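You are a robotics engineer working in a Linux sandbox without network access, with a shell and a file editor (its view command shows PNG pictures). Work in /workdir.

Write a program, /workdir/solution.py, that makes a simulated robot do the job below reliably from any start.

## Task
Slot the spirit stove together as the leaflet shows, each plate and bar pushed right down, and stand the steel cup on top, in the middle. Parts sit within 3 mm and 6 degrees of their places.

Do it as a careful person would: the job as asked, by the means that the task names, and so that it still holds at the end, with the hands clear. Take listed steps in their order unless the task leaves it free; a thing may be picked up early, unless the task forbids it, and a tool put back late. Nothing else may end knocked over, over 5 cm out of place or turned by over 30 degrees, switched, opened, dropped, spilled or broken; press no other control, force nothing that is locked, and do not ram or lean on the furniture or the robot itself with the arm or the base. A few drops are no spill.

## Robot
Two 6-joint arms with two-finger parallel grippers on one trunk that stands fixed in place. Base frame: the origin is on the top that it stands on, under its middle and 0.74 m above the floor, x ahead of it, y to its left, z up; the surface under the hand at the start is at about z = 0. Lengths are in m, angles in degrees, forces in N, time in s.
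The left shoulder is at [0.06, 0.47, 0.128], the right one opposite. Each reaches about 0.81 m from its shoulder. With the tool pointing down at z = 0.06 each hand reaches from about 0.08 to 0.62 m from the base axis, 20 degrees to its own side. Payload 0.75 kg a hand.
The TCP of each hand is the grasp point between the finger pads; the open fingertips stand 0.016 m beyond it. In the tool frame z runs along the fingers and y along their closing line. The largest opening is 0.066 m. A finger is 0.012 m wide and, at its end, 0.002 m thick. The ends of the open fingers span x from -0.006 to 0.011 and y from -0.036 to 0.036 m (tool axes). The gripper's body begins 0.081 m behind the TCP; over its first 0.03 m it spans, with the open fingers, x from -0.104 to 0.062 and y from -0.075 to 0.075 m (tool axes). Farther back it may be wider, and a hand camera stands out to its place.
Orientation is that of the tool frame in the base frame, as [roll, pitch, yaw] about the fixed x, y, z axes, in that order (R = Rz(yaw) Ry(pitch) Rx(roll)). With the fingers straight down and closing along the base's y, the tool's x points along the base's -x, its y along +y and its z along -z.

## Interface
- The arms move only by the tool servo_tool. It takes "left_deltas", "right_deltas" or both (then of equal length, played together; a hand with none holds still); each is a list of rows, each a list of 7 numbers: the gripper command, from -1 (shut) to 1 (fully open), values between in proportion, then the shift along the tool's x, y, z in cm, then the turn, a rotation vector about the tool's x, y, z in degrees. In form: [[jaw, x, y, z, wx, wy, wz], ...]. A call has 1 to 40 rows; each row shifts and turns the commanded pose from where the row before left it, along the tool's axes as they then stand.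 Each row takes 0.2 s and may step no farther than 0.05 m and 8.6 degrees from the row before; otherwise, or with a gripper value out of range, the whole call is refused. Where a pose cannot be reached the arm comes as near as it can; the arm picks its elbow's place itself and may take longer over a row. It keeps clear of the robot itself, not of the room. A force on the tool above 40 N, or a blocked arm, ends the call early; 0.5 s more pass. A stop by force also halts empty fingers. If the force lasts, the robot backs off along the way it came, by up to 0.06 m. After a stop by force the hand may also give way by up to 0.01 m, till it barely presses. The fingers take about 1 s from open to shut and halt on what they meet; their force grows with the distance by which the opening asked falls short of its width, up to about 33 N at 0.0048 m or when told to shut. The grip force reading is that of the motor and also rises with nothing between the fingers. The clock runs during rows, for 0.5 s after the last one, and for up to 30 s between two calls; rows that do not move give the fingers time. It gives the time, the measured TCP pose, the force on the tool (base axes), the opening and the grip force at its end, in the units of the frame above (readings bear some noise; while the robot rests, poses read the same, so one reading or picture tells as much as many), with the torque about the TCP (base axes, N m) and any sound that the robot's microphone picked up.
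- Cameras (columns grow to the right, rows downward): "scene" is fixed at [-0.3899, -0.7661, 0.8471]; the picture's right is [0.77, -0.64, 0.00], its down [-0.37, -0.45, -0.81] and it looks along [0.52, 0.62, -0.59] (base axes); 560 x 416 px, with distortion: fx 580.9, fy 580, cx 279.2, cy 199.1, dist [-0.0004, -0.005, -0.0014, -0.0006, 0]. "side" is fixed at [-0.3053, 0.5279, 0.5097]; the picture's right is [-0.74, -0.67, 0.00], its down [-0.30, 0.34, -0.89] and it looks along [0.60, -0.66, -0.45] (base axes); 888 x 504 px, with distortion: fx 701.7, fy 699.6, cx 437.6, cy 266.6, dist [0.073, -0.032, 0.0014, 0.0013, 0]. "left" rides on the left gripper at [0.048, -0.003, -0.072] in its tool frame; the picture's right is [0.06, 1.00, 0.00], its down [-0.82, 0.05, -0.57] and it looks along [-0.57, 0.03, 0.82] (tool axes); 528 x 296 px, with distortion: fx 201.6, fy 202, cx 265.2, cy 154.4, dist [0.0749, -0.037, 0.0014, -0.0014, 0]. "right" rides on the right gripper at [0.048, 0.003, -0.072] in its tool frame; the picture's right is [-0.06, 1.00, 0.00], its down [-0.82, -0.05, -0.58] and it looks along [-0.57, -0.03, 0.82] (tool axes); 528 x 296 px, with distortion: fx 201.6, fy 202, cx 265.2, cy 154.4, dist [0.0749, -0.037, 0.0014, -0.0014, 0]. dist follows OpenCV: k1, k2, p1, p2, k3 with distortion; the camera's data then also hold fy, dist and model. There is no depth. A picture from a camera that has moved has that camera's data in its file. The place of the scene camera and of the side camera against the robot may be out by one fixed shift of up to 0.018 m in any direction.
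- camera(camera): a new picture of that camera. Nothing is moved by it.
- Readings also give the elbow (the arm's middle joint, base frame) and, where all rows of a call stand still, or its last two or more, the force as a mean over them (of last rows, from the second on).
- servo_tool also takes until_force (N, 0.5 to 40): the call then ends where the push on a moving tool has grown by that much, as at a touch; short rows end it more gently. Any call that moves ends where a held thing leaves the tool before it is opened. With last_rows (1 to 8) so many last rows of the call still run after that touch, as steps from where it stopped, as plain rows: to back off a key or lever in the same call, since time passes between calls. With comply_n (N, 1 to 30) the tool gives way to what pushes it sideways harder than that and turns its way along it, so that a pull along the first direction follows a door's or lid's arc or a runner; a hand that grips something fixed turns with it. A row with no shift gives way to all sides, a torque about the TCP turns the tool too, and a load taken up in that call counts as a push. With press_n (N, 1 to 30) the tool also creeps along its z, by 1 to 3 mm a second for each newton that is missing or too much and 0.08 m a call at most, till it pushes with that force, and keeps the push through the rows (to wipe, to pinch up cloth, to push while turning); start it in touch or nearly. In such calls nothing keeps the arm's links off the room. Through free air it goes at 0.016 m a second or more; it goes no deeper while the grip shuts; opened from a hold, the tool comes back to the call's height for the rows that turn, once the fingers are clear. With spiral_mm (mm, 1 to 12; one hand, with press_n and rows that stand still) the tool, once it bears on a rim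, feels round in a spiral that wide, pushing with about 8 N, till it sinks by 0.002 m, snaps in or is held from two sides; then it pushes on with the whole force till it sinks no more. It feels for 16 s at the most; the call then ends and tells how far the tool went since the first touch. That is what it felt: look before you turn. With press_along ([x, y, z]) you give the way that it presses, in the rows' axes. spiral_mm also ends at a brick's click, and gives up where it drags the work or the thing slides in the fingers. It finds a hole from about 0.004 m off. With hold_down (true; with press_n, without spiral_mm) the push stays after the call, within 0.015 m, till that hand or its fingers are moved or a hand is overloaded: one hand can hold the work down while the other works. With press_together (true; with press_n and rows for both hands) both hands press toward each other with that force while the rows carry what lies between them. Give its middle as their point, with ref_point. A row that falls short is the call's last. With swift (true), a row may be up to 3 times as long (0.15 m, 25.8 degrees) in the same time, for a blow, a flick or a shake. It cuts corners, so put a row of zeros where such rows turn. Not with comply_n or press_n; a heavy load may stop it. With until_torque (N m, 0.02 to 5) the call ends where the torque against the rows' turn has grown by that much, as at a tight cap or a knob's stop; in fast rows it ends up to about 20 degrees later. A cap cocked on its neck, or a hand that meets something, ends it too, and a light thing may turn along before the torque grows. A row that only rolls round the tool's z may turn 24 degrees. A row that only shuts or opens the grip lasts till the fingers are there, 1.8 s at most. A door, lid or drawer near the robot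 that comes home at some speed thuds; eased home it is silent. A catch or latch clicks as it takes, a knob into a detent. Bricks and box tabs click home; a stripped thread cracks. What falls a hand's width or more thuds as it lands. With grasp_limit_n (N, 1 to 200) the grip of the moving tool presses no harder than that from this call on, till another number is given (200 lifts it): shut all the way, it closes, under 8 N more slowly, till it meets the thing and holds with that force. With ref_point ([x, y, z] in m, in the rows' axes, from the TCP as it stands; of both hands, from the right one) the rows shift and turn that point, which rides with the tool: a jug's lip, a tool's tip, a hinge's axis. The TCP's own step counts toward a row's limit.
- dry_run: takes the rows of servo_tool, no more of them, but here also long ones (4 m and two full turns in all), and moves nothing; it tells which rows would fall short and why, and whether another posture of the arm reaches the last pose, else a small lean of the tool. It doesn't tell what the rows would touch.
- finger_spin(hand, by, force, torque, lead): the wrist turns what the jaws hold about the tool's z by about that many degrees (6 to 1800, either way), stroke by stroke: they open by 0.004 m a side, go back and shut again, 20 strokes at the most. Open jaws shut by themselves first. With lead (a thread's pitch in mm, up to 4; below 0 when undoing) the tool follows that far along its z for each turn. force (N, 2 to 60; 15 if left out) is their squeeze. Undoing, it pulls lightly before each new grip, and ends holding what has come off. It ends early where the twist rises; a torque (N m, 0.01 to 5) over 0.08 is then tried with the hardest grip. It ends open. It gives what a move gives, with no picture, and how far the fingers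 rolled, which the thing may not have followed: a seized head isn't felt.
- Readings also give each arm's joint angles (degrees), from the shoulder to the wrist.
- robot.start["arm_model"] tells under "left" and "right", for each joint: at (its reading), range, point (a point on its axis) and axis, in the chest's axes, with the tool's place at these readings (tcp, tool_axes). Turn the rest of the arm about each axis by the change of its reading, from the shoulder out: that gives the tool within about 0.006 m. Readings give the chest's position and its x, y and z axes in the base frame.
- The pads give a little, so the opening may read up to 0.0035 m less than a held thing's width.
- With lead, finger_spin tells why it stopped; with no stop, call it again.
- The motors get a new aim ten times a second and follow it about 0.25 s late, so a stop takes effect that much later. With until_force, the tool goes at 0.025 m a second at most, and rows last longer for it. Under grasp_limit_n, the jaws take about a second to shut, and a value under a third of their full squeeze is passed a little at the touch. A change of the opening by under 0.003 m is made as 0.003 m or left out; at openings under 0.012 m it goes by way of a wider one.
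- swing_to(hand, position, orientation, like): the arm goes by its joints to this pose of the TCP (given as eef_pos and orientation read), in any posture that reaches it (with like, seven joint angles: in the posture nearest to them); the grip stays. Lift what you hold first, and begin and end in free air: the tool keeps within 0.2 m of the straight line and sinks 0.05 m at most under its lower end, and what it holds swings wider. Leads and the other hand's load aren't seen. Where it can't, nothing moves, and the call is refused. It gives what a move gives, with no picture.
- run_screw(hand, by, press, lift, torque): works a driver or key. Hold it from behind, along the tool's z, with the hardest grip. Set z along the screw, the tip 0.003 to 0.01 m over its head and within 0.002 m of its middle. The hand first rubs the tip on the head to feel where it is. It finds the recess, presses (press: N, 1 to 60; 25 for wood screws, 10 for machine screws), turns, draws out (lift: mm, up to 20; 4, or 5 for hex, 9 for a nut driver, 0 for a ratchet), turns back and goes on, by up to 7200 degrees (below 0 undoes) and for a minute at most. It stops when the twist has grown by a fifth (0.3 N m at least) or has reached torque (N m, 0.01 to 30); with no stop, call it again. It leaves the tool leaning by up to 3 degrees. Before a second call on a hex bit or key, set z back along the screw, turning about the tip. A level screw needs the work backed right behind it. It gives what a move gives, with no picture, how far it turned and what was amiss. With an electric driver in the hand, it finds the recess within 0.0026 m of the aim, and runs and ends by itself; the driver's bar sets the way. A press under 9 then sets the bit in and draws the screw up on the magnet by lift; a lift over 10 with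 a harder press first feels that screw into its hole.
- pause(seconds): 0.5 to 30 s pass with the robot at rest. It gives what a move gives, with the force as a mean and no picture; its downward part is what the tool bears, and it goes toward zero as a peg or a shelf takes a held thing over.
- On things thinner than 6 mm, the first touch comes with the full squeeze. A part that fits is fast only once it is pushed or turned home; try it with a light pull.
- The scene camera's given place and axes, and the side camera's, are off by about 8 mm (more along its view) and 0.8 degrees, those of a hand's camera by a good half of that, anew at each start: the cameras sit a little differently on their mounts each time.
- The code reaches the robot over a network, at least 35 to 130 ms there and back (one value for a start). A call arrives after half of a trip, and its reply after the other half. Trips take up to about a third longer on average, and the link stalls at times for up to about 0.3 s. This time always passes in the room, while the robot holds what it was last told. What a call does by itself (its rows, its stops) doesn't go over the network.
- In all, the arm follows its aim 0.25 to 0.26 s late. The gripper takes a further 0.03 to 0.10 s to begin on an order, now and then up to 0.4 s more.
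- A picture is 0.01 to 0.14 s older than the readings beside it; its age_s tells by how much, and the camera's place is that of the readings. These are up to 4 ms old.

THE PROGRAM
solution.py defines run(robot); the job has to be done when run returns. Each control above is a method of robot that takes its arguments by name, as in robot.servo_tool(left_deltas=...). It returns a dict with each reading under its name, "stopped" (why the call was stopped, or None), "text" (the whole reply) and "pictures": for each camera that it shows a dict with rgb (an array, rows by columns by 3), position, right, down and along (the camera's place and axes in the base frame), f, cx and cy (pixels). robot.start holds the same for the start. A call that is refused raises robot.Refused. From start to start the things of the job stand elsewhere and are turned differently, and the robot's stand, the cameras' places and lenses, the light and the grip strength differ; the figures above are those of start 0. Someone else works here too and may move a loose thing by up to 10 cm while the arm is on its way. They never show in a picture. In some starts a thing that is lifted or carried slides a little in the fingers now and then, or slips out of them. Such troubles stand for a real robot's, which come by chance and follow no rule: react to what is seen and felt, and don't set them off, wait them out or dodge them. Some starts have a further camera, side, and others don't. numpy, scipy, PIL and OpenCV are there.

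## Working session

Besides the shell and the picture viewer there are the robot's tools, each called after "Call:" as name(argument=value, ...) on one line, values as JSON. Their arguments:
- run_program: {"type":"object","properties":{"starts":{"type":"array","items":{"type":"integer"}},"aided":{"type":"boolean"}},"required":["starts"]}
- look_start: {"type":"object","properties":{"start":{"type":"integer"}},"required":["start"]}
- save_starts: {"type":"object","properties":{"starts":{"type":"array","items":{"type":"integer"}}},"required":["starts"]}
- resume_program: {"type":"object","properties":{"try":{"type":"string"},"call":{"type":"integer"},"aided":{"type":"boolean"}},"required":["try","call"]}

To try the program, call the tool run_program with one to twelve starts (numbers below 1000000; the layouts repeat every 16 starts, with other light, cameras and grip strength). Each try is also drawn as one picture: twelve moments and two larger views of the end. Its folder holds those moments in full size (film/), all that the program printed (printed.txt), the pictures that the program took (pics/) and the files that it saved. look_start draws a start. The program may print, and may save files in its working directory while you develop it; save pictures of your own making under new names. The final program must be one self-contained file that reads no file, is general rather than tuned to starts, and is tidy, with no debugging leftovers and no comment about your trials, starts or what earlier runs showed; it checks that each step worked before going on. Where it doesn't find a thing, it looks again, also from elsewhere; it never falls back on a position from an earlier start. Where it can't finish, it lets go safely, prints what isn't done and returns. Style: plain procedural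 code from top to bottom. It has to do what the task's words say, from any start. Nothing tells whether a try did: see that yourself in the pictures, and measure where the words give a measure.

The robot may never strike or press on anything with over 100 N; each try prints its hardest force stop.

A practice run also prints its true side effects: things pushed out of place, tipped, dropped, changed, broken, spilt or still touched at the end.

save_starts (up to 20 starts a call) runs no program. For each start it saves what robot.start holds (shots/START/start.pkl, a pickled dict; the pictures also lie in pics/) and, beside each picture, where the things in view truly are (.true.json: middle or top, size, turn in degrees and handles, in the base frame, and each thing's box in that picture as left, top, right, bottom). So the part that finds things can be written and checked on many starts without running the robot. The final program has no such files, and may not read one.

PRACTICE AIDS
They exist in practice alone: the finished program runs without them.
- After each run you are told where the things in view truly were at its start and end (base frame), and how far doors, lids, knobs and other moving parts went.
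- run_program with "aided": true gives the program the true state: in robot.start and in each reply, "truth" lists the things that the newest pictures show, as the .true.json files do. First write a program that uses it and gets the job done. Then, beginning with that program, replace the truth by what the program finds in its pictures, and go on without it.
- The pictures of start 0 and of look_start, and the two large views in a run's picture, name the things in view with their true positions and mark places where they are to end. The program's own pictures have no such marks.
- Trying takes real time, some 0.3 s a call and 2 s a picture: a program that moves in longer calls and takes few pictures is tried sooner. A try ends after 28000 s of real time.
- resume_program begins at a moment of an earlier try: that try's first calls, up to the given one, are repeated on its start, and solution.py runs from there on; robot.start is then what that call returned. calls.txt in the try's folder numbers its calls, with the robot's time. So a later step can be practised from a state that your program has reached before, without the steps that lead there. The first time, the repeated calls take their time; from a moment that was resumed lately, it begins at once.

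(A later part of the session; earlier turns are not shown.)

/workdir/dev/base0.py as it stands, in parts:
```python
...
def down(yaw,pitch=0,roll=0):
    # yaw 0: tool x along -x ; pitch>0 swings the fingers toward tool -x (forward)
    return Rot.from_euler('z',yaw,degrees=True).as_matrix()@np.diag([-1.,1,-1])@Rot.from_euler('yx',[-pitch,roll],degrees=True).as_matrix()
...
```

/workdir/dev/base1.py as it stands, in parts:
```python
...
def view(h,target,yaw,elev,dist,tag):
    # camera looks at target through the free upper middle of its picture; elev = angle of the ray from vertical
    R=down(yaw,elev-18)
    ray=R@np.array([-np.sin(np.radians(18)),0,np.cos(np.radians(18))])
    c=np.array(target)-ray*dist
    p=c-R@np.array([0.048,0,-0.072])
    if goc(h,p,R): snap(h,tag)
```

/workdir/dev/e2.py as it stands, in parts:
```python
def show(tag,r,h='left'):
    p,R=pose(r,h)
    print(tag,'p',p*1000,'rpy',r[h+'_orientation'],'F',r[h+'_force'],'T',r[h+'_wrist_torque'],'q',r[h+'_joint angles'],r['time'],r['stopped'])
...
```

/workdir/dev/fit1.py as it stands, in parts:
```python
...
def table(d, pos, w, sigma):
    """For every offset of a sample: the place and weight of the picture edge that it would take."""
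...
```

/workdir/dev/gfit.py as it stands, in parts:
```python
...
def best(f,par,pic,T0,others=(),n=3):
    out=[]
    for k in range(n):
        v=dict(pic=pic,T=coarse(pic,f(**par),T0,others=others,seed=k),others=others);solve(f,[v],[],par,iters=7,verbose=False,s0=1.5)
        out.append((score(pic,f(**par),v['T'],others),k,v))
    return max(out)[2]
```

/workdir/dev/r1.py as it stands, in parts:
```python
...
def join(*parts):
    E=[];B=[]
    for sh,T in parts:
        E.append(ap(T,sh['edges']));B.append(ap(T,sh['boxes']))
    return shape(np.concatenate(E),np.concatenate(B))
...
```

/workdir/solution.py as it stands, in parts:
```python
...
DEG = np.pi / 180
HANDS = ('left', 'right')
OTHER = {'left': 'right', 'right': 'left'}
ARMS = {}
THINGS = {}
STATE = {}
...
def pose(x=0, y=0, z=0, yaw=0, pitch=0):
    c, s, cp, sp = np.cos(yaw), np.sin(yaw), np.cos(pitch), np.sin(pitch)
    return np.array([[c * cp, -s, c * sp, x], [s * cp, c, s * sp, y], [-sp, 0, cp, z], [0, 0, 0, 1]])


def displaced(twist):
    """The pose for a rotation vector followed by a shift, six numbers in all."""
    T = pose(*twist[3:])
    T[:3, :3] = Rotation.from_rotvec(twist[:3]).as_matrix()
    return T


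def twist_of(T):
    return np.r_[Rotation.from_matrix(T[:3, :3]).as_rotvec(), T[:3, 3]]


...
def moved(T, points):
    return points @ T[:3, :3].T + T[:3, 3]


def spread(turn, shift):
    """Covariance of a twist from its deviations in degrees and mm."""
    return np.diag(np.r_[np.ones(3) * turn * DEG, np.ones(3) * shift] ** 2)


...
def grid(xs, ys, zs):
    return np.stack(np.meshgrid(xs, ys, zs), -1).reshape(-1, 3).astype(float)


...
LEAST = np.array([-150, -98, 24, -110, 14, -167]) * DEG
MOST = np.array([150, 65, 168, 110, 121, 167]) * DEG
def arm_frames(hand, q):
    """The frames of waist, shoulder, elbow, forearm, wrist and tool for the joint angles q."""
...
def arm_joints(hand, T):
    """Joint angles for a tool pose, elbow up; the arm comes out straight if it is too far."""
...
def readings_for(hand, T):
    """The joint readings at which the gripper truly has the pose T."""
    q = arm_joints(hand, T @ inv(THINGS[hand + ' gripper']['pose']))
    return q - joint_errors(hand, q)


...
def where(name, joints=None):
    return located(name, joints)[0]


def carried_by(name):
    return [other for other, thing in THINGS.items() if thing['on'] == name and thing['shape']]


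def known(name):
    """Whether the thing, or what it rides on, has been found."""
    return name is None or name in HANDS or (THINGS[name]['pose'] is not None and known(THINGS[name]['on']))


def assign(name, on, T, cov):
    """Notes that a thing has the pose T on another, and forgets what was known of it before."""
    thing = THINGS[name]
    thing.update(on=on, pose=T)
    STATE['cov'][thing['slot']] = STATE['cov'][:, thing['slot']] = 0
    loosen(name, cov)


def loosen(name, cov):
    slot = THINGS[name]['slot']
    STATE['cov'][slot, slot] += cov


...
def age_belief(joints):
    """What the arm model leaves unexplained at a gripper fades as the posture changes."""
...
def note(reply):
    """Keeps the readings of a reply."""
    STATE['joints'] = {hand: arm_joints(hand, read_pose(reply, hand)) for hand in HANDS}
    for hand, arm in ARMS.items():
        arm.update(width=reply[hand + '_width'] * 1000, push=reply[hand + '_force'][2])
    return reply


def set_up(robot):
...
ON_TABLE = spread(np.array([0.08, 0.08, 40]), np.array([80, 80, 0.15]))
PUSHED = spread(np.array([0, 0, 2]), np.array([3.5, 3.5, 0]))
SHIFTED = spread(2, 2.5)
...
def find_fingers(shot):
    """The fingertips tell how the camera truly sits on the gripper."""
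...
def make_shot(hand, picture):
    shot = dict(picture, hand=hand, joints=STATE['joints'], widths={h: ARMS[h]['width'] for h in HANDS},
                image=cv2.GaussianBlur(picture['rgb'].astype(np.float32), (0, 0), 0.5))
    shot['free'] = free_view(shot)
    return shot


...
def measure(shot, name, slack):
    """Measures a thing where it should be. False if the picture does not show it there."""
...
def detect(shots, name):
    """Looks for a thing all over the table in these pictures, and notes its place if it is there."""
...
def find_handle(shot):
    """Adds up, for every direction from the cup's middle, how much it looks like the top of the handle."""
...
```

```bash
cd /workdir/src
cat > d_motion.py <<'E'
# ---------------------------------------------------------------- keeping clear

def hand_balls(opening):
    """Balls (x, y, z, radius) that fill a gripper, in the tool frame; the fingers' come first."""
    balls = [(x, s * (opening / 2 + y), z, r) for s in (-1, 1)
             for x, y, z, r in ((4, 1, 11, 5), (3, 4, 0, 9), (2, 9, -18, 15), (0, 15, -42, 22), (0, 15, -66, 25))]
    balls += [(x, y, -102, 25) for x in (-82, -40, 0, 40) for y in (-53, -18, 18, 53)]
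    balls += [(x, y, -135, 32) for x in (-76, -25, 25) for y in (-30, 30)]
    return np.array(balls + [(48, 0, -78, 16), (0, 0, -170, 42), (0, 0, -205, 42)], float)


def arm_balls(hand, q, opening, load=None):
    """Balls that fill the gripper, its load (name and pose in the gripper) and the arm's links."""
    frames = arm_frames(hand, q + ARMS[hand]['error'][:6])
    balls = hand_balls(opening)
    if load:
        x, y, z = THINGS[load[0]]['shape']['size']
        points = moved(load[1], grid(np.linspace(-x, x, 7), (-y, y), (0, z / 2, z)))
        balls = np.r_[balls, np.c_[points, np.zeros(len(points))]]
    balls[:, :3] = moved(frames[5], balls[:, :3])
    links = np.r_[np.linspace(frames[3, :3, 3], frames[2, :3, 3], 7), np.linspace(frames[2, :3, 3], frames[1, :3, 3], 5)]
    return np.r_[balls, np.c_[links, np.full(len(links), 42)]]


def load_of(hand):
    return next(((name, THINGS[name]['pose']) for name in carried_by(hand + ' gripper')), None)


def surroundings(ignore=()):
    """Boxes to keep clear of: the things, the table, the robot's post, and the room behind and beside the job."""
    boxes = [(pose(z=-100), (2000, 2000, 100)), (pose(x=-50), (100, 50, 130)), (pose(x=-125), (150, 30, 800))]
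    places = []
    for name, thing in THINGS.items():
        if thing['shape'] and known(name) and not str(thing['on']).endswith('gripper'):
            T, (x, y, z) = where(name), thing['shape']['size']
            places.append(T[:2, 3])
            if name not in ignore:
                boxes.append((T @ pose(z=z / 2), (x, y, z / 2)))
    if known('cup') and THINGS['cup']['on'] is None and 'cup' not in ignore:
        boxes.append((pose(*where('cup')[:2, 3], 40, STATE['handle'].argmax() * 3 * DEG) @ pose(x=46), (14, 4, 25)))
    if places:
        STATE['extent'] = np.maximum(STATE['extent'], np.max([(x, y, -y) for x, y in places], axis=0))
    far, left, right = STATE['extent']
    boxes.append((pose(far + 25, pitch=20 * DEG) @ pose(x=100), (100, 2000, 290)))
    boxes += [(pose(400, y), (200, 150, 170)) for y in (left + 280, -right - 280)]
    return np.array([inv(T) for T, _ in boxes]), np.array([half for _, half in boxes], float)


def gap_to_boxes(balls, boxes):
    back, half = boxes
    local = balls[:, :3] @ back[:, :3, :3].transpose(0, 2, 1) + back[:, None, :3, 3]
    return (norm(np.maximum(np.abs(local) - half[:, None], 0), axis=2) - balls[:, 3]).min()


def gap_between(balls, others):
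    return (norm(balls[:, None, :3] - others[:, :3], axis=2) - balls[:, 3:] - others[:, 3]).min()


def present_balls(hand):
    return arm_balls(hand, STATE['joints'][hand], ARMS[hand]['width'], load_of(hand))


def in_range(q):
    return bool(np.all(q > LEAST) and np.all(q < MOST))


# ---------------------------------------------------------------- moving

PLAY = np.array([0.06, 0.55, 0.25, 0.12, 0.15, 0.08]) * DEG
PARKED = {hand: np.array([s * -10, -32, 108, 0, 95, 0]) * DEG for hand, s in (('left', 1), ('right', -1))}


class Setback(Exception):
    """A step did not work out and has to be planned anew."""


def play_rows(hand, rows, **options):
    """Sends rows to one hand. A call that ends early is a setback."""
    for i in range(0, len(rows), 40):
        part = [[ARMS[hand]['opening'] / 33 - 1] + [float(v) for v in row] for row in rows[i:i + 40]]
        reply = note(STATE['robot'].servo_tool(**{hand + '_deltas': part}, **options))
        if reply['stopped']:
            ARMS[hand]['way'] = np.zeros(6)
            raise Setback(f"the {hand} arm stopped early ({reply['stopped']})")


def follow(hand, path, take_up=True):
    """Leads the arm from where it is through these joint readings. A joint that turns round
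    first gets the extra that its friction swallows."""
    arm, q = ARMS[hand], STATE['joints'][hand]
    T = arm_frames(hand, q + PLAY * arm['way'])[-1]
    turned_at, rows = q, []
    for q in path:
        decided = take_up & (np.abs(q - turned_at) > 0.6 * PLAY)
        arm['way'] = np.where(decided, np.sign(q - turned_at), arm['way'])
        turned_at = np.where(decided, q, turned_at)
        step = twist_of(inv(T) @ arm_frames(hand, q + PLAY * arm['way'])[-1])
        count = int(max(norm(step[:3]) / (8.3 * DEG), norm(step[3:]) / 45)) + 1
        for k in range(count):
            shift = displaced(step * k / count)[:3, :3].T @ step[3:]
            rows.append(np.r_[shift / 10, step[:3] / DEG] / count)
        T = T @ displaced(step)
    play_rows(hand, rows)


def steer(hand, goal, pace=12, take_up=True):
    """Moves the gripper straight to a true pose, by so many mm a row."""
    start = where(hand + ' gripper')
    step = twist_of(inv(start) @ goal)
    count = int(norm(step[3:]) / pace) + 1
    path = [readings_for(hand, start @ displaced(step * (k + 1) / count)) for k in range(count)]
    if not all(np.all(q > LEAST - 6 * DEG) and np.all(q < MOST + 4 * DEG) for q in path):
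        raise Setback(f'the {hand} arm does not reach')
    follow(hand, path, take_up)


def set_jaws(hand, opening):
    ARMS[hand]['opening'] = opening
    play_rows(hand, [np.zeros(6)])


def raised(T, height):
    return pose(z=height) @ T


def lifted_posture(hand, q, angle):
    """The posture with the upper arm swung back by an angle and the tool turned as before."""
    T = arm_frames(hand, q)[-1]
    wrist = arm_frames(hand, q - np.eye(6)[1] * angle)[3, :3, 3]
    T[:3, 3] = wrist + T[:3, 2] * ARMS[hand]['lengths'][2]
    return np.clip(arm_joints(hand, T), LEAST, MOST)


def route(hand, goal):
    """A smooth way through the air to these joint readings, or None if there is none."""
    start = STATE['joints'][hand]
    boxes, other = surroundings(), present_balls(OTHER[hand])
    opening, load = max(ARMS[hand]['opening'], ARMS[hand]['width']), load_of(hand)

    def gap(q):
        balls = arm_balls(hand, q, opening, load)
        return min(gap_to_boxes(balls, boxes), gap_between(balls, other) - 10)

    ends = gap(start), gap(goal)
    for first, last, *via in ((0, 0), (0, 8), (8, 8), (0, 16), (16, 16), (26, 26), (16, 16, PARKED[hand])):
        stops = [start, lifted_posture(hand, start, first * DEG), *via, lifted_posture(hand, goal, last * DEG), goal]
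        fine = np.concatenate([np.linspace(a, b, 30) for a, b in zip(stops, stops[1:])])
        tools = np.array([arm_frames(hand, q)[-1] for q in fine])
        shifts = norm(np.diff(tools[:, :3, 3], axis=0), axis=1)
        turns = norm(np.diff(tools[:, :3, :3], axis=0), axis=(1, 2)) / np.sqrt(2)
        rows = np.r_[0, np.cumsum(np.maximum(shifts / 36, turns / (7.8 * DEG)) + 1e-6)]
        count = int(rows[-1]) + 3
        ease = np.cumsum(np.minimum(np.minimum(np.arange(count) + 1, count - np.arange(count)), 3))
        path = np.array([np.interp(ease / ease[-1] * rows[-1], rows, joint) for joint in fine.T]).T
        at = np.array([arm_frames(hand, q)[-1, :3, 3] for q in path])
        needed = np.minimum(22, np.minimum(ends[0] + 0.2 * norm(at - tools[0, :3, 3], axis=1),
                                           ends[1] + 0.2 * norm(at - tools[-1, :3, 3], axis=1)) - 3)
        if all(gap(q) >= need for q, need in zip(path, needed)):
            return path
    return None


def travel(hand, goal):
    """Goes through the air to these joint readings; the other arm makes room if it must."""
    path = route(hand, goal)
    if path is None or gap_between(arm_balls(hand, goal, 66, load_of(hand)), present_balls(OTHER[hand])) < 15:
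        away = route(OTHER[hand], PARKED[OTHER[hand]])
        if away is not None:
            follow(OTHER[hand], away)
        path = route(hand, goal)
    if path is None:
        raise Setback(f'no free way for the {hand} arm')
    follow(hand, path)


def park(hand):
    if np.abs(STATE['joints'][hand] - PARKED[hand]).max() > 5 * DEG:
        travel(hand, PARKED[hand])


def look(hand):
    """Lets the arms come to rest and takes a picture with this hand's camera."""
    robot = STATE['robot']
    note(robot.pause(seconds=0.5))
    shot = make_shot(hand, robot.camera(camera=hand)['pictures'][hand])
    age_belief(shot['joints'])
    return shot


def camera_pose(hand, target, azimuth, steepness, distance):
    """The gripper pose that puts the target in the free part of its camera's picture."""
    ray = pose(yaw=azimuth, pitch=steepness)[:3, 0]
    T = pose(*(target - distance * ray), azimuth, steepness + 110 * DEG)
    return T @ pose(*-THINGS[hand + ' camera']['pose'][:3, 3])


def strain(q):
    """The cost of a posture: a straight arm and joints near their ends position badly."""
    _, _, elbow, forearm, wrist, roll = np.abs(q) / DEG
    return (max(50 - elbow, 0) / 12 + max(30 - wrist, 0) / 12 + max(wrist - 108, 0) / 10
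            + max(forearm - 50, 0) / 50 + max(roll - 145, 0) / 15 + roll / 400)


def go_and_watch(hand, target, along=None, steepness=35, shun=()):
    """Brings the camera to where it sees the target well: aslant to the direction along,
    and from another side than the azimuths in shun. Gives the azimuth."""
    boxes, other, views = surroundings(), present_balls(OTHER[hand]), []
    for azimuth, steep, distance in grid(np.arange(0, 360, 12) * DEG, (25, 35, 45, 55, 70), (190, 230, 280, 340)):
        q = readings_for(hand, camera_pose(hand, target, azimuth, steep * DEG, distance))
        if in_range(q):
            slant = 0 if along is None else np.arcsin(abs(np.sin(azimuth - along))) / DEG - 42
            views.append((distance / 90 + abs(steep - steepness) / 25 + (slant / 28) ** 2 + strain(q)
                          + norm(q - STATE['joints'][hand]) / 4 + sum(3 * (np.cos(azimuth - a) > 0.88) for a in shun), azimuth, q))
    for _, azimuth, q in sorted(views, key=lambda view: view[0]):
        balls = arm_balls(hand, q, 66)
        if gap_to_boxes(balls, boxes) > 25 and gap_between(balls, other) > 45 and route(hand, q) is not None:
            ARMS[hand]['opening'] = 66
            travel(hand, q)
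            return azimuth
    raise Setback(f'the {hand} camera finds no place to look from')


E
cat > e_plan.py <<'E'
# ---------------------------------------------------------------- planning grips

PINCH = np.array([4, 0, 15.5])
ENTRY = {'burner': 7, 'flame ring': 8, 'first side plate': 16, 'second side plate': 16, 'vent plate': 76,
         'door plate': 76, 'long bar': 14, 'short bar': 26, 'cup': 0}
RESTS_ON = {'flame ring': ('burner',)}


def is_round(name):
    return THINGS[name]['shape']['turns'] > 2


def opening_for(name):
    return 66 if name in ('burner', 'flame ring') else 26


def alike(name, T):
    """All poses in which the thing looks as it does in T."""
    turns = THINGS[name]['shape']['turns']
    return [T @ pose(yaw=2 * np.pi * k / turns) for k in range(turns)]


def grips(name):
    """(cost, gripper pose in the thing's frame) for the ways to hold it."""
    half, _, height = THINGS[name]['shape']['size']
    if name == 'cup':
        spots = [(0, y, 50) for y in (-31.2, 31.2)]
    elif is_round(name):
        spots = [(0, 0, 16 if name == 'burner' else 5)]
    elif height > 30:
        spots = [(s * x, 0, 57) for x in (0, 20, 35, 52) if x < half - 20 for s in (-1, 1)[:1 + (x > 0)]]
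    else:
        spots = [(s * x, 0, 12.5) for x in (19, 30, 40) for s in (-1, 1)]
    tilts = (0, 15, 28, 40) if is_round(name) else (0, -12, 12, -22, 22, -32, 32)
    return [(abs(x) / 50 + (tilt / 25) ** 2,
             pose(x, y, z + abs(tilt) / 15, pitch=(180 - tilt) * DEG) @ pose(*-PINCH)) for x, y, z in spots for tilt in tilts]


def effort(hand, name, T, rise, boxes):
    """The cost of having the gripper at T and that much above it; infinite if it cannot be."""
    low, high = (arm_joints(hand, at) - ARMS[hand]['error'][:6] for at in (T, raised(T, rise)))
    if not (in_range(low) and in_range(high)) or np.abs(high - low).max() > 60 * DEG:
        return np.inf
    if gap_to_boxes(arm_balls(hand, low, opening_for(name)), boxes) < 1:
        return np.inf
    return max(strain(low), strain(high))


def best_pose(hand, name, poses, grip, rise, boxes):
    """(cost, pose) for the one of a thing's like poses that suits the grip best."""
    return min(((effort(hand, name, T @ grip, rise, boxes), T) for T in poses), key=lambda entry: entry[0])


def pick_up_poses(name, grip):
    poses = alike(name, where(name))
    if name == 'cup':
        handle = pose(yaw=STATE['handle'].argmax() * 3 * DEG)[:3, 0]
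        poses = [T for T in poses if (T[:3, :3] @ moved(grip, PINCH)) @ handle < 18]
    return poses


def room_for_two(giving, taking):
    """Whether two grippers in these poses keep apart."""
    a, b = hand_balls(10), hand_balls(26)
    a[:, :3], b[:, :3] = moved(giving, a[:, :3]), moved(taking, b[:, :3])
    return gap_between(a, b) > 14


def plan(name, seat):
    """The cheapest way to bring a thing to its seat: who takes it, how, and who sets it down."""
    boxes = surroundings((name,) + RESTS_ON.get(name, ()))
    takes, sets = [], []
    for hand in HANDS:
        for number, (cost, grip) in enumerate(grips(name)):
            take, start = best_pose(hand, name, pick_up_poses(name, grip), grip, 50, boxes)
            put, _ = best_pose(hand, name, alike(name, seat), grip, ENTRY[name] + 35, boxes)
            takes += [(cost / 2 + take, hand, number, grip, start)] * int(take < np.inf)
            sets += [(cost / 2 + put, hand, number, grip)] * int(put < np.inf)
    ways = []
    for take, taker, number, grip, start in takes:
        for put, setter, next_number, next_grip in sets:
            way = dict(taker=taker, grip=grip, start=start, setter=setter)
            if (taker, number) == (setter, next_number):
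                ways.append(dict(way, cost=take + put))
            elif taker != setter:
                ways.append(dict(way, cost=take + put + 4, next_grip=next_grip if is_round(name) else pose(yaw=np.pi) @ next_grip))
    for way in sorted(ways, key=lambda way: way['cost']):
        if 'next_grip' not in way or is_round(name) or room_for_two(way['grip'], way['next_grip']):
            return way
    return dict(cost=np.inf)


def meeting_place(giver, name, next_grip):
    """Joint readings for the giver at which the other hand can take the plate from it."""
    taker, held, boxes, options = OTHER[giver], THINGS[name]['pose'], surroundings(), []
    for x, y, z in grid((240, 300, 360), (-80, 0, 80), (170, 220)):
        for yaw in np.arange(0, 360, 15) * DEG:
            T = pose(x, y, z - THINGS[name]['shape']['size'][2], yaw)
            give = readings_for(giver, T @ inv(held))
            take, wait = (readings_for(taker, T @ next_grip @ pose(z=-back)) for back in (0, 70))
            if all(in_range(q) for q in (give, take, wait)) and np.abs(take - wait).max() < 60 * DEG:
                options.append((strain(give) + strain(take) + strain(wait) + norm(give - STATE['joints'][giver]) / 5, give, take))
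    for _, give, take in sorted(options, key=lambda option: option[0]):
        a, b = arm_balls(giver, give, 10, (name, held)), arm_balls(taker, take, 26)
        if min(gap_to_boxes(a, boxes), gap_to_boxes(b, boxes)) > 25 and gap_between(arm_balls(giver, give, 10), b) > 8:
            return give
    raise Setback(f'the hands find no place to pass the {name}')


def free_spot(hand, name, grip):
    """A clear place on the table for the thing, as near to both arms as can be."""
    boxes, spots = surroundings((name,)), []
    for x, y, _ in grid(range(140, 440, 20), range(-300, 301, 20), 0):
        if gap_to_boxes(np.array([[x, y, 0, 32]]), (boxes[0][1:], boxes[1][1:])) > 28:
            spots.append((max(norm(arm['shoulder'][:2] - (x, y)) for arm in ARMS.values()), pose(x, y)))
    for _, spot in sorted(spots, key=lambda entry: entry[0]):
        if best_pose(hand, name, alike(name, spot), grip, 50, boxes)[0] < np.inf:
            return spot
    raise Setback(f'no room to put the {name} down')


E
cat > f_job.py <<'E'
# ---------------------------------------------------------------- looking round

LOOSE = ('pan', 'first rack', 'second rack', 'burner', 'flame ring', 'cup')
IN_HAND = spread(np.array([1.2, 1, 0.3]), np.array([0.7, 0.5, 0.7]))
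SLIPPED = spread(np.array([1.5, 3, 1]), np.array([3, 1, 3]))


def survey(names, sideways=230):
    """Photographs the table from above with both hands and finds these things."""
    shots = []
    for hand, y in (('left', sideways), ('right', 80 - sideways)):
        if load_of(hand):
            continue
        park(OTHER[hand])
        ARMS[hand]['opening'] = 66
        for x, tilt in ((170, -6), (270, 0), (340, 6)):
            travel(hand, readings_for(hand, pose(x, y, 300, pitch=(180 - tilt) * DEG)))
            shots.append(look(hand))
            find_fingers(shots[-1])
    missing = [name for name in names if not detect(shots, name)]
    for shot in shots:
        age_belief(shot['joints'])
        for name in names:
            if name not in missing:
                measure(shot, name, PUSHED)
    return missing


def find(names):
    for sideways in (230, 330, 130):
        names = survey(names, sideways)
        if not names:
            return
    raise Setback('cannot find the ' + ', '.join(names))


def check_place(shot, name):
    """Measures a thing that stands on the table. If it is gone, looks for it and gives False."""
    if measure(shot, name, PUSHED) or measure(shot, name, PUSHED * 6):
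        return True
    if not detect([shot], name):
        find([name])
    return False


# ---------------------------------------------------------------- taking and passing

def offset(name, goal):
    """How far the thing's corners are from a pose: the most sideways, and the least and most in height."""
    x, y, z = THINGS[name]['shape']['size'] * (0.7, 0.7, 1) if is_round(name) else THINGS[name]['shape']['size']
    corners = grid((-x, x), (-y, y), (0, z))
    miss = moved(where(name), corners) - moved(goal, corners)
    return norm(miss[:, :2], axis=1).max(), miss[:, 2].min(), miss[:, 2].max()


def close_in(hand, goal, way_in, distances):
    """Brings the open gripper to a pose along a direction, stopping at these distances to correct."""
    free = None
    for distance in distances:
        steer(hand, pose(*-way_in * distance) @ goal, 8)
        free = ARMS[hand]['push'] if free is None else free
        if ARMS[hand]['push'] > max(free, 5) + 14:
            raise Setback(f'the {hand} fingers met something')
    for _ in range(3):
        miss = twist_of(inv(goal) @ where(hand + ' gripper'))
        if norm(miss[3:5]) < 0.8 and abs(miss[5]) < 1.2 and norm(miss[:3]) < 0.6 * DEG:
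            break
        steer(hand, goal)


def holds(hand, name):
    thickness = {'burner': 56, 'flame ring': 51, 'cup': 2.5}.get(name, 3)
    return max(thickness - 4, 0.6) < ARMS[hand]['width'] < thickness + 2.5


def grasp(hand, name):
    """Shuts the jaws on a thing, which they bring into their middle plane."""
    set_jaws(hand, 0)
    if not holds(hand, name):
        width = ARMS[hand]['width']
        set_jaws(hand, opening_for(name))
        raise Setback(f'the jaws shut to {width:.0f} mm on the {name}')
    held = inv(where(hand + ' gripper')) @ where(name)
    if name != 'cup':
        held = pose(y=-moved(held, moved(inv(held), PINCH) * (1, 0, 1))[1]) @ held
    assign(name, hand + ' gripper', held, IN_HAND * (4 if is_round(name) else 1))


def take(name, way):
    """Lifts a thing from the table or its rack. False if it is no longer where the plan has it."""
    hand, grip = way['taker'], way['grip']
    base = THINGS[name]['on'] or name
    turn = pose(yaw=twist_of(inv(where(name)) @ way['start'])[2])
    if not is_round(name):
        turn = np.round(turn)
    THINGS[name]['pose'] = THINGS[name]['pose'] @ turn
    ARMS[hand]['opening'] = 66
    planned = where(name)
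    travel(hand, readings_for(hand, raised(planned @ grip, 50) @ pose(z=-25)))
    shot = look(hand)
    if not check_place(shot, base) or norm(where(name)[:3, 3] - planned[:3, 3]) > 20:
        return False
    if name == 'cup':
        find_handle(shot)
    ARMS[hand]['opening'] = opening_for(name)
    above = THINGS[name]['shape']['size'][2] - moved(grip, PINCH)[2]
    steer(hand, raised(where(name) @ grip, above + 22))
    if not measure(look(hand), base, PUSHED):
        return False
    close_in(hand, where(name) @ grip, np.array([0, 0, -1]), (above + 12, above + 4, above / 2, 0))
    grasp(hand, name)
    start = where(hand + ' gripper')
    for height in (5, 14, 55):
        steer(hand, raised(start, height), 8)
    if base != name:
        loosen(base, PUSHED)
    return True


def middle_of(name):
    return moved(where(name), THINGS[name]['shape']['size'] * (0, 0, 0.5))


def direction_of(name):
    T = where(name)
    return None if is_round(name) else np.arctan2(T[1, 0], T[0, 0])


def pass_over(name, way):
    """The other hand takes the plate in mid-air."""
    giver, taker, grip = way['taker'], way['setter'], way['next_grip']
    travel(giver, meeting_place(giver, name, grip))
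    go_and_watch(taker, middle_of(name), direction_of(name))
    if not measure(look(taker), name, SLIPPED):
        raise Setback(f'the {name} is not seen in the {giver} hand')
    ARMS[taker]['opening'] = opening_for(name)
    travel(taker, readings_for(taker, where(name) @ grip @ pose(z=-70)))
    goal = where(name) @ grip
    close_in(taker, goal, goal[:3, 2], (45, 28, 12, 0))
    grasp(taker, name)
    set_jaws(giver, opening_for(name))
    start = where(giver + ' gripper')
    for back in (12, 30, 70):
        steer(giver, start @ pose(z=-back))


# ---------------------------------------------------------------- setting down

def gripper_for(name, T):
    return T @ inv(THINGS[name]['pose'])


def lower_until_pressed(hand, name, seat, force):
    """Lowers the held thing toward its seat until it bears with this force. Gives its height above the seat."""
    arm, pushes, ahead = ARMS[hand], [ARMS[hand]['push']], 0
    while ahead < 13 and arm['push'] < np.median(pushes[-4:]) + force:
        height = where(name)[2, 3] - seat[2, 3]
        step = 9 if ahead < 1.5 and any(low + 10 < height < low + 34 for low in (0, 40)) and ENTRY[name] > 70 else 3.5
        if ahead < 1.5:
            pushes.append(arm['push'])
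        steer(hand, gripper_for(name, raised(seat, height - step)), 5, take_up=ahead < 1.5)
        ahead = max(0, ahead + step - (height - (where(name)[2, 3] - seat[2, 3])) - 0.3)
    height = where(name)[2, 3] - seat[2, 3]
    steer(hand, raised(where(hand + ' gripper'), max(ahead - 1, 0)), take_up=False)
    return height


def watch(observer, name, base):
    """Measures the held thing and what it goes onto in one picture."""
    shot = look(observer)
    if base and not check_place(shot, base):
        return False
    return measure(shot, name, SLIPPED) or measure(shot, name, SLIPPED * 5)


def set_down(hand, name, base, place):
    """Puts the held thing into its place on the base (None: the table), pushes it home and lets go."""
    observer = OTHER[hand]
    entry = ENTRY[name] if base == 'pan' else 9 if base else 0
    ignore = (name,) + RESTS_ON.get(name, ())
    cost, seat = best_pose(hand, name, alike(name, where(base) @ place), inv(THINGS[name]['pose']), entry + 35, surroundings(ignore))
    if cost == np.inf:
        raise Setback(f'the {hand} hand cannot set the {name} down')
    place = inv(where(base)) @ seat
    travel(hand, readings_for(hand, gripper_for(name, raised(seat, entry + 40))))
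    steer(hand, gripper_for(name, raised(seat, entry + 24)))
    go_and_watch(observer, (middle_of(name) + seat[:3, 3]) / 2, direction_of(name))
    for attempt in range(4):
        for height in (14, 8, 5, 4, 3.5):
            if height != 8 and not watch(observer, name, base):
                raise Setback(f'the {name} is not seen over its place')
            seat = where(base) @ place
            if height < 5 and offset(name, seat)[0] < 0.9:
                break
            steer(hand, gripper_for(name, raised(seat, entry + height)))
        height = lower_until_pressed(hand, name, seat, 8 if is_round(name) else 15)
        watch(observer, name, base)
        aside, lowest, highest = offset(name, where(base) @ place)
        if lowest < 1.5 and aside < 2.8:
            break
        for height in (6, entry + 24):
            steer(hand, gripper_for(name, raised(where(base) @ place, max(lowest + 6, height))))
    else:
        raise Setback(f'the {name} does not go in')
    set_jaws(hand, opening_for(name))
    assign(name, base, place, spread(0.8, 0.5))
    start = where(hand + ' gripper')
    for height in (6, 18, 60):
        steer(hand, raised(start, height), 10)
    shot = look(observer)
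    if base:
        measure(shot, base, PUSHED)
    measure(shot, name, SHIFTED)
    THINGS[name]['seat'] = place


# ---------------------------------------------------------------- the job

def choose_seats(names, places):
    """Shares two like places on the pan between two plates, as suits the arms."""
    def cost(order):
        return sum(min(plan(name, where('pan') @ place)['cost'], 99) for name, place in zip(names, order))
    return dict(zip(names, min(places, places[::-1], key=cost)))


def fit_part(name, place):
    for _ in range(6):
        way = plan(name, where('pan') @ place)
        if way['cost'] == np.inf:
            raise Setback(f'no arm reaches the {name} and its place')
        if not take(name, way):
            continue
        if 'next_grip' in way and is_round(name):
            set_down(way['taker'], name, None, free_spot(way['taker'], name, inv(THINGS[name]['pose'])))
            continue
        if 'next_grip' in way:
            pass_over(name, way)
        set_down(way['setter'], name, 'pan', place)
        return
    raise Setback(f'the {name} could not be brought to its place')


def run(robot):
    set_up(robot)
    STATE.update(handle=np.zeros(120), extent=np.array([445, 330, 300]))
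    for hand in HANDS:
        find_fingers(make_shot(hand, robot.start['pictures'][hand]))
    find(LOOSE)
    fit_part('burner', pose(z=6))
    fit_part('flame ring', pose(z=36))
    for names, places in ((('first side plate', 'second side plate'), [pose(0, y, 6) for y in (-60, 60)]),
                          (('vent plate', 'door plate'), [pose(x, 0, 6, 90 * DEG) for x in (-50, 50)])):
        for name, place in choose_seats(names, places).items():
            fit_part(name, place)
    fit_part('long bar', pose(z=68, yaw=90 * DEG))
    fit_part('short bar', pose(z=68))
    fit_part('cup', pose(z=94))
    for hand in HANDS:
        park(hand)
E
cd /workdir/dev && cat > hook.py <<'E'


# ================================================================ development hook
import pickle as _pk, time as _tm, traceback as _tb, sys as _sys
np.set_printoptions(precision=1, suppress=True, linewidth=200)
_REC=[];_OUT=[];_CUR={}
def _say(*a):
    s='%3d %6.1f '%(len(_REC),_CUR.get('t',0))+' '.join(str(x) for x in a);_OUT.append(s)
    if _CUR.get('echo'): print(s)
class _Robot:
    def __init__(s,r): s.r=r;s.start=r.start;s.Refused=getattr(r,'Refused',Exception)
    def __getattr__(s,n):
        def f(**k):
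            o=getattr(s.r,n)(**k);_REC.append((n,k,o));_CUR['t']=o.get('time',_CUR.get('t',0))
            if 'truth' in o and n=='camera': _CUR['truth']=o['truth']
            if o.get('stopped'): _say('STOPPED',o['stopped'])
            return o
        return f
def _wrap(name,show):
    f=globals()[name]
    def g(*a,**k):
        if show is None: _say('>',name,*[x for x in a if isinstance(x,(str,float,int))]);return f(*a,**k)
        o=f(*a,**k);s=show(o,*a,**k)
        if s:_say(s)
        return o
    globals()[name]=g
def _tw(t): return np.r_[t[:3]/DEG,t[3:]]
def _sf(o,shot,name,*a):
    if _CUR.get('draw'): _CUR['draw'](shot,name,o)
    return '    fit %s/%s share %.2f len %d tw %s'%(shot['hand'],name,o['share'],o['length'],_tw(o['twist']))
_wrap('fit_thing',_sf)
_wrap('detect',lambda o,s,n:'detect %s %s %s'%(n,o,np.r_[where(n)[:2,3],twist_of(where(n))[2]/DEG] if o else ''))
_wrap('plan',lambda o,n,s:'plan %s cost %.1f %s'%(n,o['cost'],' '.join([o.get('taker',''),o.get('setter','')]+['%s/%.0f'%(moved(o[k],PINCH),np.degrees(np.arcsin(o[k][0,2]))) for k in('grip','next_grip') if k in o])))
def _ss(o,h,goal,*a,**k):
    T=where(h+' gripper');e=twist_of(T@inv(goal))[:3]/DEG
    return '    steer %s z %.1f err %s rot %s Fz %.1f w %.1f'%(h,goal[2,3],T[:3,3]-goal[:3,3],e,ARMS[h]['push'],ARMS[h]['width'])
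_wrap('steer',_ss)
_wrap('travel',lambda o,h,g:'  travel %s q %s at %s err %s'%(h,g/DEG,where(h+' gripper')[:3,3],arm_frames(h,STATE['joints'][h])[-1,:3,3]-arm_frames(h,g)[-1,:3,3]))
_wrap('set_jaws',lambda o,h,w:'  jaws %s %s -> %.1f'%(h,w,ARMS[h]['width']))
_wrap('offset',lambda o,n,g:'  offset %s %s'%(n,np.array(o)))
_wrap('lower_until_pressed',lambda o,*a:'  pressed at %.1f'%o)
_wrap('set_down',lambda o,h,n,*a:'SET %s %s'%(n,_tw(twist_of(inv(THINGS[n]['seat'])@THINGS[n]['pose']))))
for _n in('take','pass_over','set_down','survey','go_and_watch','push_home','recover'):
    if _n in globals(): _wrap(_n,None)
_Setback=Setback.__init__
def _si(s,m): _say('SETBACK',m);_Setback(s,m)
Setback.__init__=_si
_run=run
def run(robot):
    t0=_tm.process_time()
    try: _run(_Robot(robot))
    except Exception: _say(_tb.format_exc());print(_tb.format_exc()[-400:])
    finally:
        _say('cal',[(h,ARMS[h]['error']/DEG) for h in HANDS],'cpu',_tm.process_time()-t0)
        if not _CUR.get('echo'):
            open('log.txt','w').write('\n'.join(_OUT)+'\n');_pk.dump((robot.start,_REC),open('rec.pkl','wb'))
            print('\n'.join(s[:150] for s in _OUT if 'SETBACK' in s))
E
cat > build.sh <<'E'
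#!/bin/bash
cd /workdir; cat src/[a-f]_*.py > solution.py
[ "$1" = dev ] && cat dev/hook.py >> solution.py
python3 -m py_compile solution.py && rm -rf __pycache__; wc -l solution.py
E
chmod +x build.sh; ./build.sh dev
cat > t2.py <<'E'
import sys,pickle,time,json,glob,numpy as np
exec(open('/workdir/solution.py').read().split('# ======')[0])
np.set_printoptions(precision=0,suppress=True,linewidth=170)
class R: pass
def layout(k):
    T={}
    for f in glob.glob(f'../shots/{k}/pics/*.true.json'):
        d=json.load(open(f));d=d if isinstance(d,list) else d.get('things',d)
        for t in d: T[(t['name'],tuple(t['centre']))]=t
    g=lambda n:sorted([pose(t['centre'][0]*1000,t['centre'][1]*1000,0,t['yaw']*DEG) for t in T.values() if t['name']==n],key=lambda T:-T[1,3])
    cup=g('steel cup')[0];STATE['handle'][int(round(twist_of(cup)[2]/DEG/3))%120]=1
    return {'pan':g('stove pan')[0]@pose(yaw=90*DEG),'first rack':g('side plate')[0],'second rack':g('side plate')[1]@pose(y=50,yaw=np.pi),'burner':g('spirit burner')[0],'flame ring':g('flame ring')[0],'cup':cup@pose(x=-14)}
if __name__=='__main__':
  for k in range(16):
    r=R();r.start=pickle.load(open(f'../shots/{k}/start.pkl','rb'));set_up(r);STATE.update(handle=np.zeros(120),extent=np.array([445,330,300]))
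    for n,T in layout(k).items(): assign(n,None,T,ON_TABLE)
    t=time.time();out=[]
    def do(n,place):
        w=plan(n,where('pan')@place)
        out.append('%s %.1f %s'%(n.split()[0][:4],w['cost'],' '.join([w[a][0].upper()+'%.0f/%.0f'%(moved(w[k],PINCH)[0],np.degrees(np.arcsin(w[k][0,2]))) for a,k in(('taker','grip'),('setter','next_grip')) if k in w])))
        if 'next_grip' in w and not is_round(n):
            assign(n,w['taker']+' gripper',inv(w['grip']),IN_HAND)
            try: q=meeting_place(w['taker'],n,w['next_grip'])
            except Setback: out.append('NOMEET')
        assign(n,'pan',place,IN_HAND)
    do('burner',pose(z=6));do('flame ring',pose(z=36))
    for names, places in ((('first side plate', 'second side plate'), [pose(0, y, 6) for y in (-60, 60)]),(('vent plate', 'door plate'), [pose(x, 0, 6, 90 * DEG) for x in (-50, 50)])):
        for name, place in choose_seats(names, places).items(): do(name,place)
    do('long bar', pose(z=68, yaw=90 * DEG));do('short bar', pose(z=68));do('cup', pose(z=94))
    print(k,' | '.join(out),'%.0fs'%(time.time()-t))
E
export OMP_NUM_THREADS=1 OPENBLAS_NUM_THREADS=1; python3 t2.py
```

```text
1319 solution.py
0 burn 0.6 L0/0 | flam 0.0 L0/0 | firs 0.2 L0/0 | seco 0.3 R0/0 | vent 0.2 L0/0 | door 0.4 R0/12 | long 0.6 L19/0 | shor 0.7 R19/0 | cup 0.1 R0/0 1s
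1 burn 0.0 L0/0 | flam 1.5 L0/28 | firs 0.3 L0/0 | seco 5.7 R35/-22 L-35/22 | vent 0.3 L0/0 | door 2.4 R-20/32 | long 0.6 L19/0 | shor 0.9 L-19/12 | cup 1.2 L0/15 1s
2 burn 0.0 L0/0 | flam 0.0 L0/0 | firs 0.3 L0/0 | seco 0.1 R0/0 | vent 0.1 L0/0 | door 0.2 R0/0 | long 0.5 L19/0 | shor 0.6 R19/0 | cup 0.0 R0/0 1s
3 burn 0.0 L0/0 | flam 0.0 L0/0 | firs 0.2 L0/0 | seco 0.3 L0/0 | vent 0.1 L0/0 | door 0.3 L0/0 | long 0.5 L19/0 | shor 0.7 L19/0 | cup 0.1 L0/0 1s
4 burn 0.0 L0/0 | flam 0.0 L0/0 | firs 0.3 L0/0 | seco 0.4 R0/0 | vent 0.2 L0/0 | door 0.5 R0/12 | long 0.6 L19/0 | shor 1.0 L-19/12 | cup 0.1 L0/0 1s
5 burn 0.4 L0/0 | flam 0.0 L0/0 | firs 0.3 L0/0 | seco 0.3 R0/0 | vent 0.2 L0/0 | door 0.2 R0/0 | long 0.6 L19/0 | shor 0.7 R19/0 | cup 0.0 R0/0 1s
6 burn 0.0 L0/0 | flam 2.9 R0/40 | firs 0.1 L0/0 | seco 2.3 R-20/32 | vent 0.1 L0/0 | door 0.3 L0/0 | long 0.5 L19/0 | shor 0.7 L19/0 | cup 0.0 L0/0 1s
7 burn 0.2 L0/0 | flam 1.5 L0/28 | firs 0.3 L0/0 | seco 0.2 R0/0 | vent 0.3 L0/0 | door 0.3 R0/0 | long 0.7 L19/0 | shor 0.5 R19/0 | cup 0.0 R0/0 1s
8 burn 0.4 L0/15 | flam 0.5 L0/15 | firs 0.4 L0/12 | seco 0.5 R0/12 | vent 0.5 L0/12 | door 0.3 R0/0 | long 1.2 L19/-12 | shor 0.6 R-19/0 | cup 0.1 R0/0 1s
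9 burn 0.1 L0/0 | flam 0.0 L0/0 | firs 0.2 L0/0 | seco 1.4 R-20/22 | vent 0.3 L0/0 | door 5.6 R52/-22 L-35/12 | long 0.7 L19/0 | shor 1.8 R-40/22 | cup 0.0 L0/0 1s
10 burn 0.5 L0/0 | flam 0.1 L0/0 | firs 0.2 L0/0 | seco 1.6 R0/-22 | vent 0.2 L0/0 | door 1.7 R-35/22 | long 0.6 L19/0 | shor 2.6 L19/0 | cup 0.4 L0/15 1s
11 burn 0.3 L0/0 | flam 1.3 R0/28 | firs 0.2 L0/0 | seco 0.3 R0/0 | vent 0.3 L0/0 | door 0.2 R0/0 | long 0.7 L19/0 | shor 0.7 R-19/0 | cup 0.2 R0/0 1s
12 burn 1.5 L0/0 | flam 0.1 L0/0 | firs 0.2 L0/0 | seco 0.4 R0/12 | vent 0.2 L0/0 | door 1.4 R0/-12 | long 0.6 L19/0 | shor 0.8 R-19/12 | cup 0.2 L0/0 1s
13 burn 0.2 L0/0 | flam 0.0 L0/0 | firs 0.1 L0/0 | seco 0.2 L0/0 | vent 0.2 L0/0 | door 0.4 L0/0 | long 0.6 L19/0 | shor 0.6 L-19/0 | cup 0.0 L0/0 1s
14 burn 0.0 L0/0 | flam 0.2 L0/0 | firs 0.3 L0/0 | seco 0.6 R0/12 | vent 0.1 L0/0 | door 1.1 R20/-12 | long 0.5 L19/0 | shor 1.6 R-19/22 | cup 1.3 R0/28 1s
15 burn 0.3 L0/0 | flam 1.6 L0/28 | firs 0.2 L0/0 | seco 5.6 R35/-22 L-35/22 | vent 0.1 L0/0 | door 2.5 R-20/32 | long 0.6 L19/0 | shor 2.0 L19/-12 | cup 0.0 L0/0 1s
```

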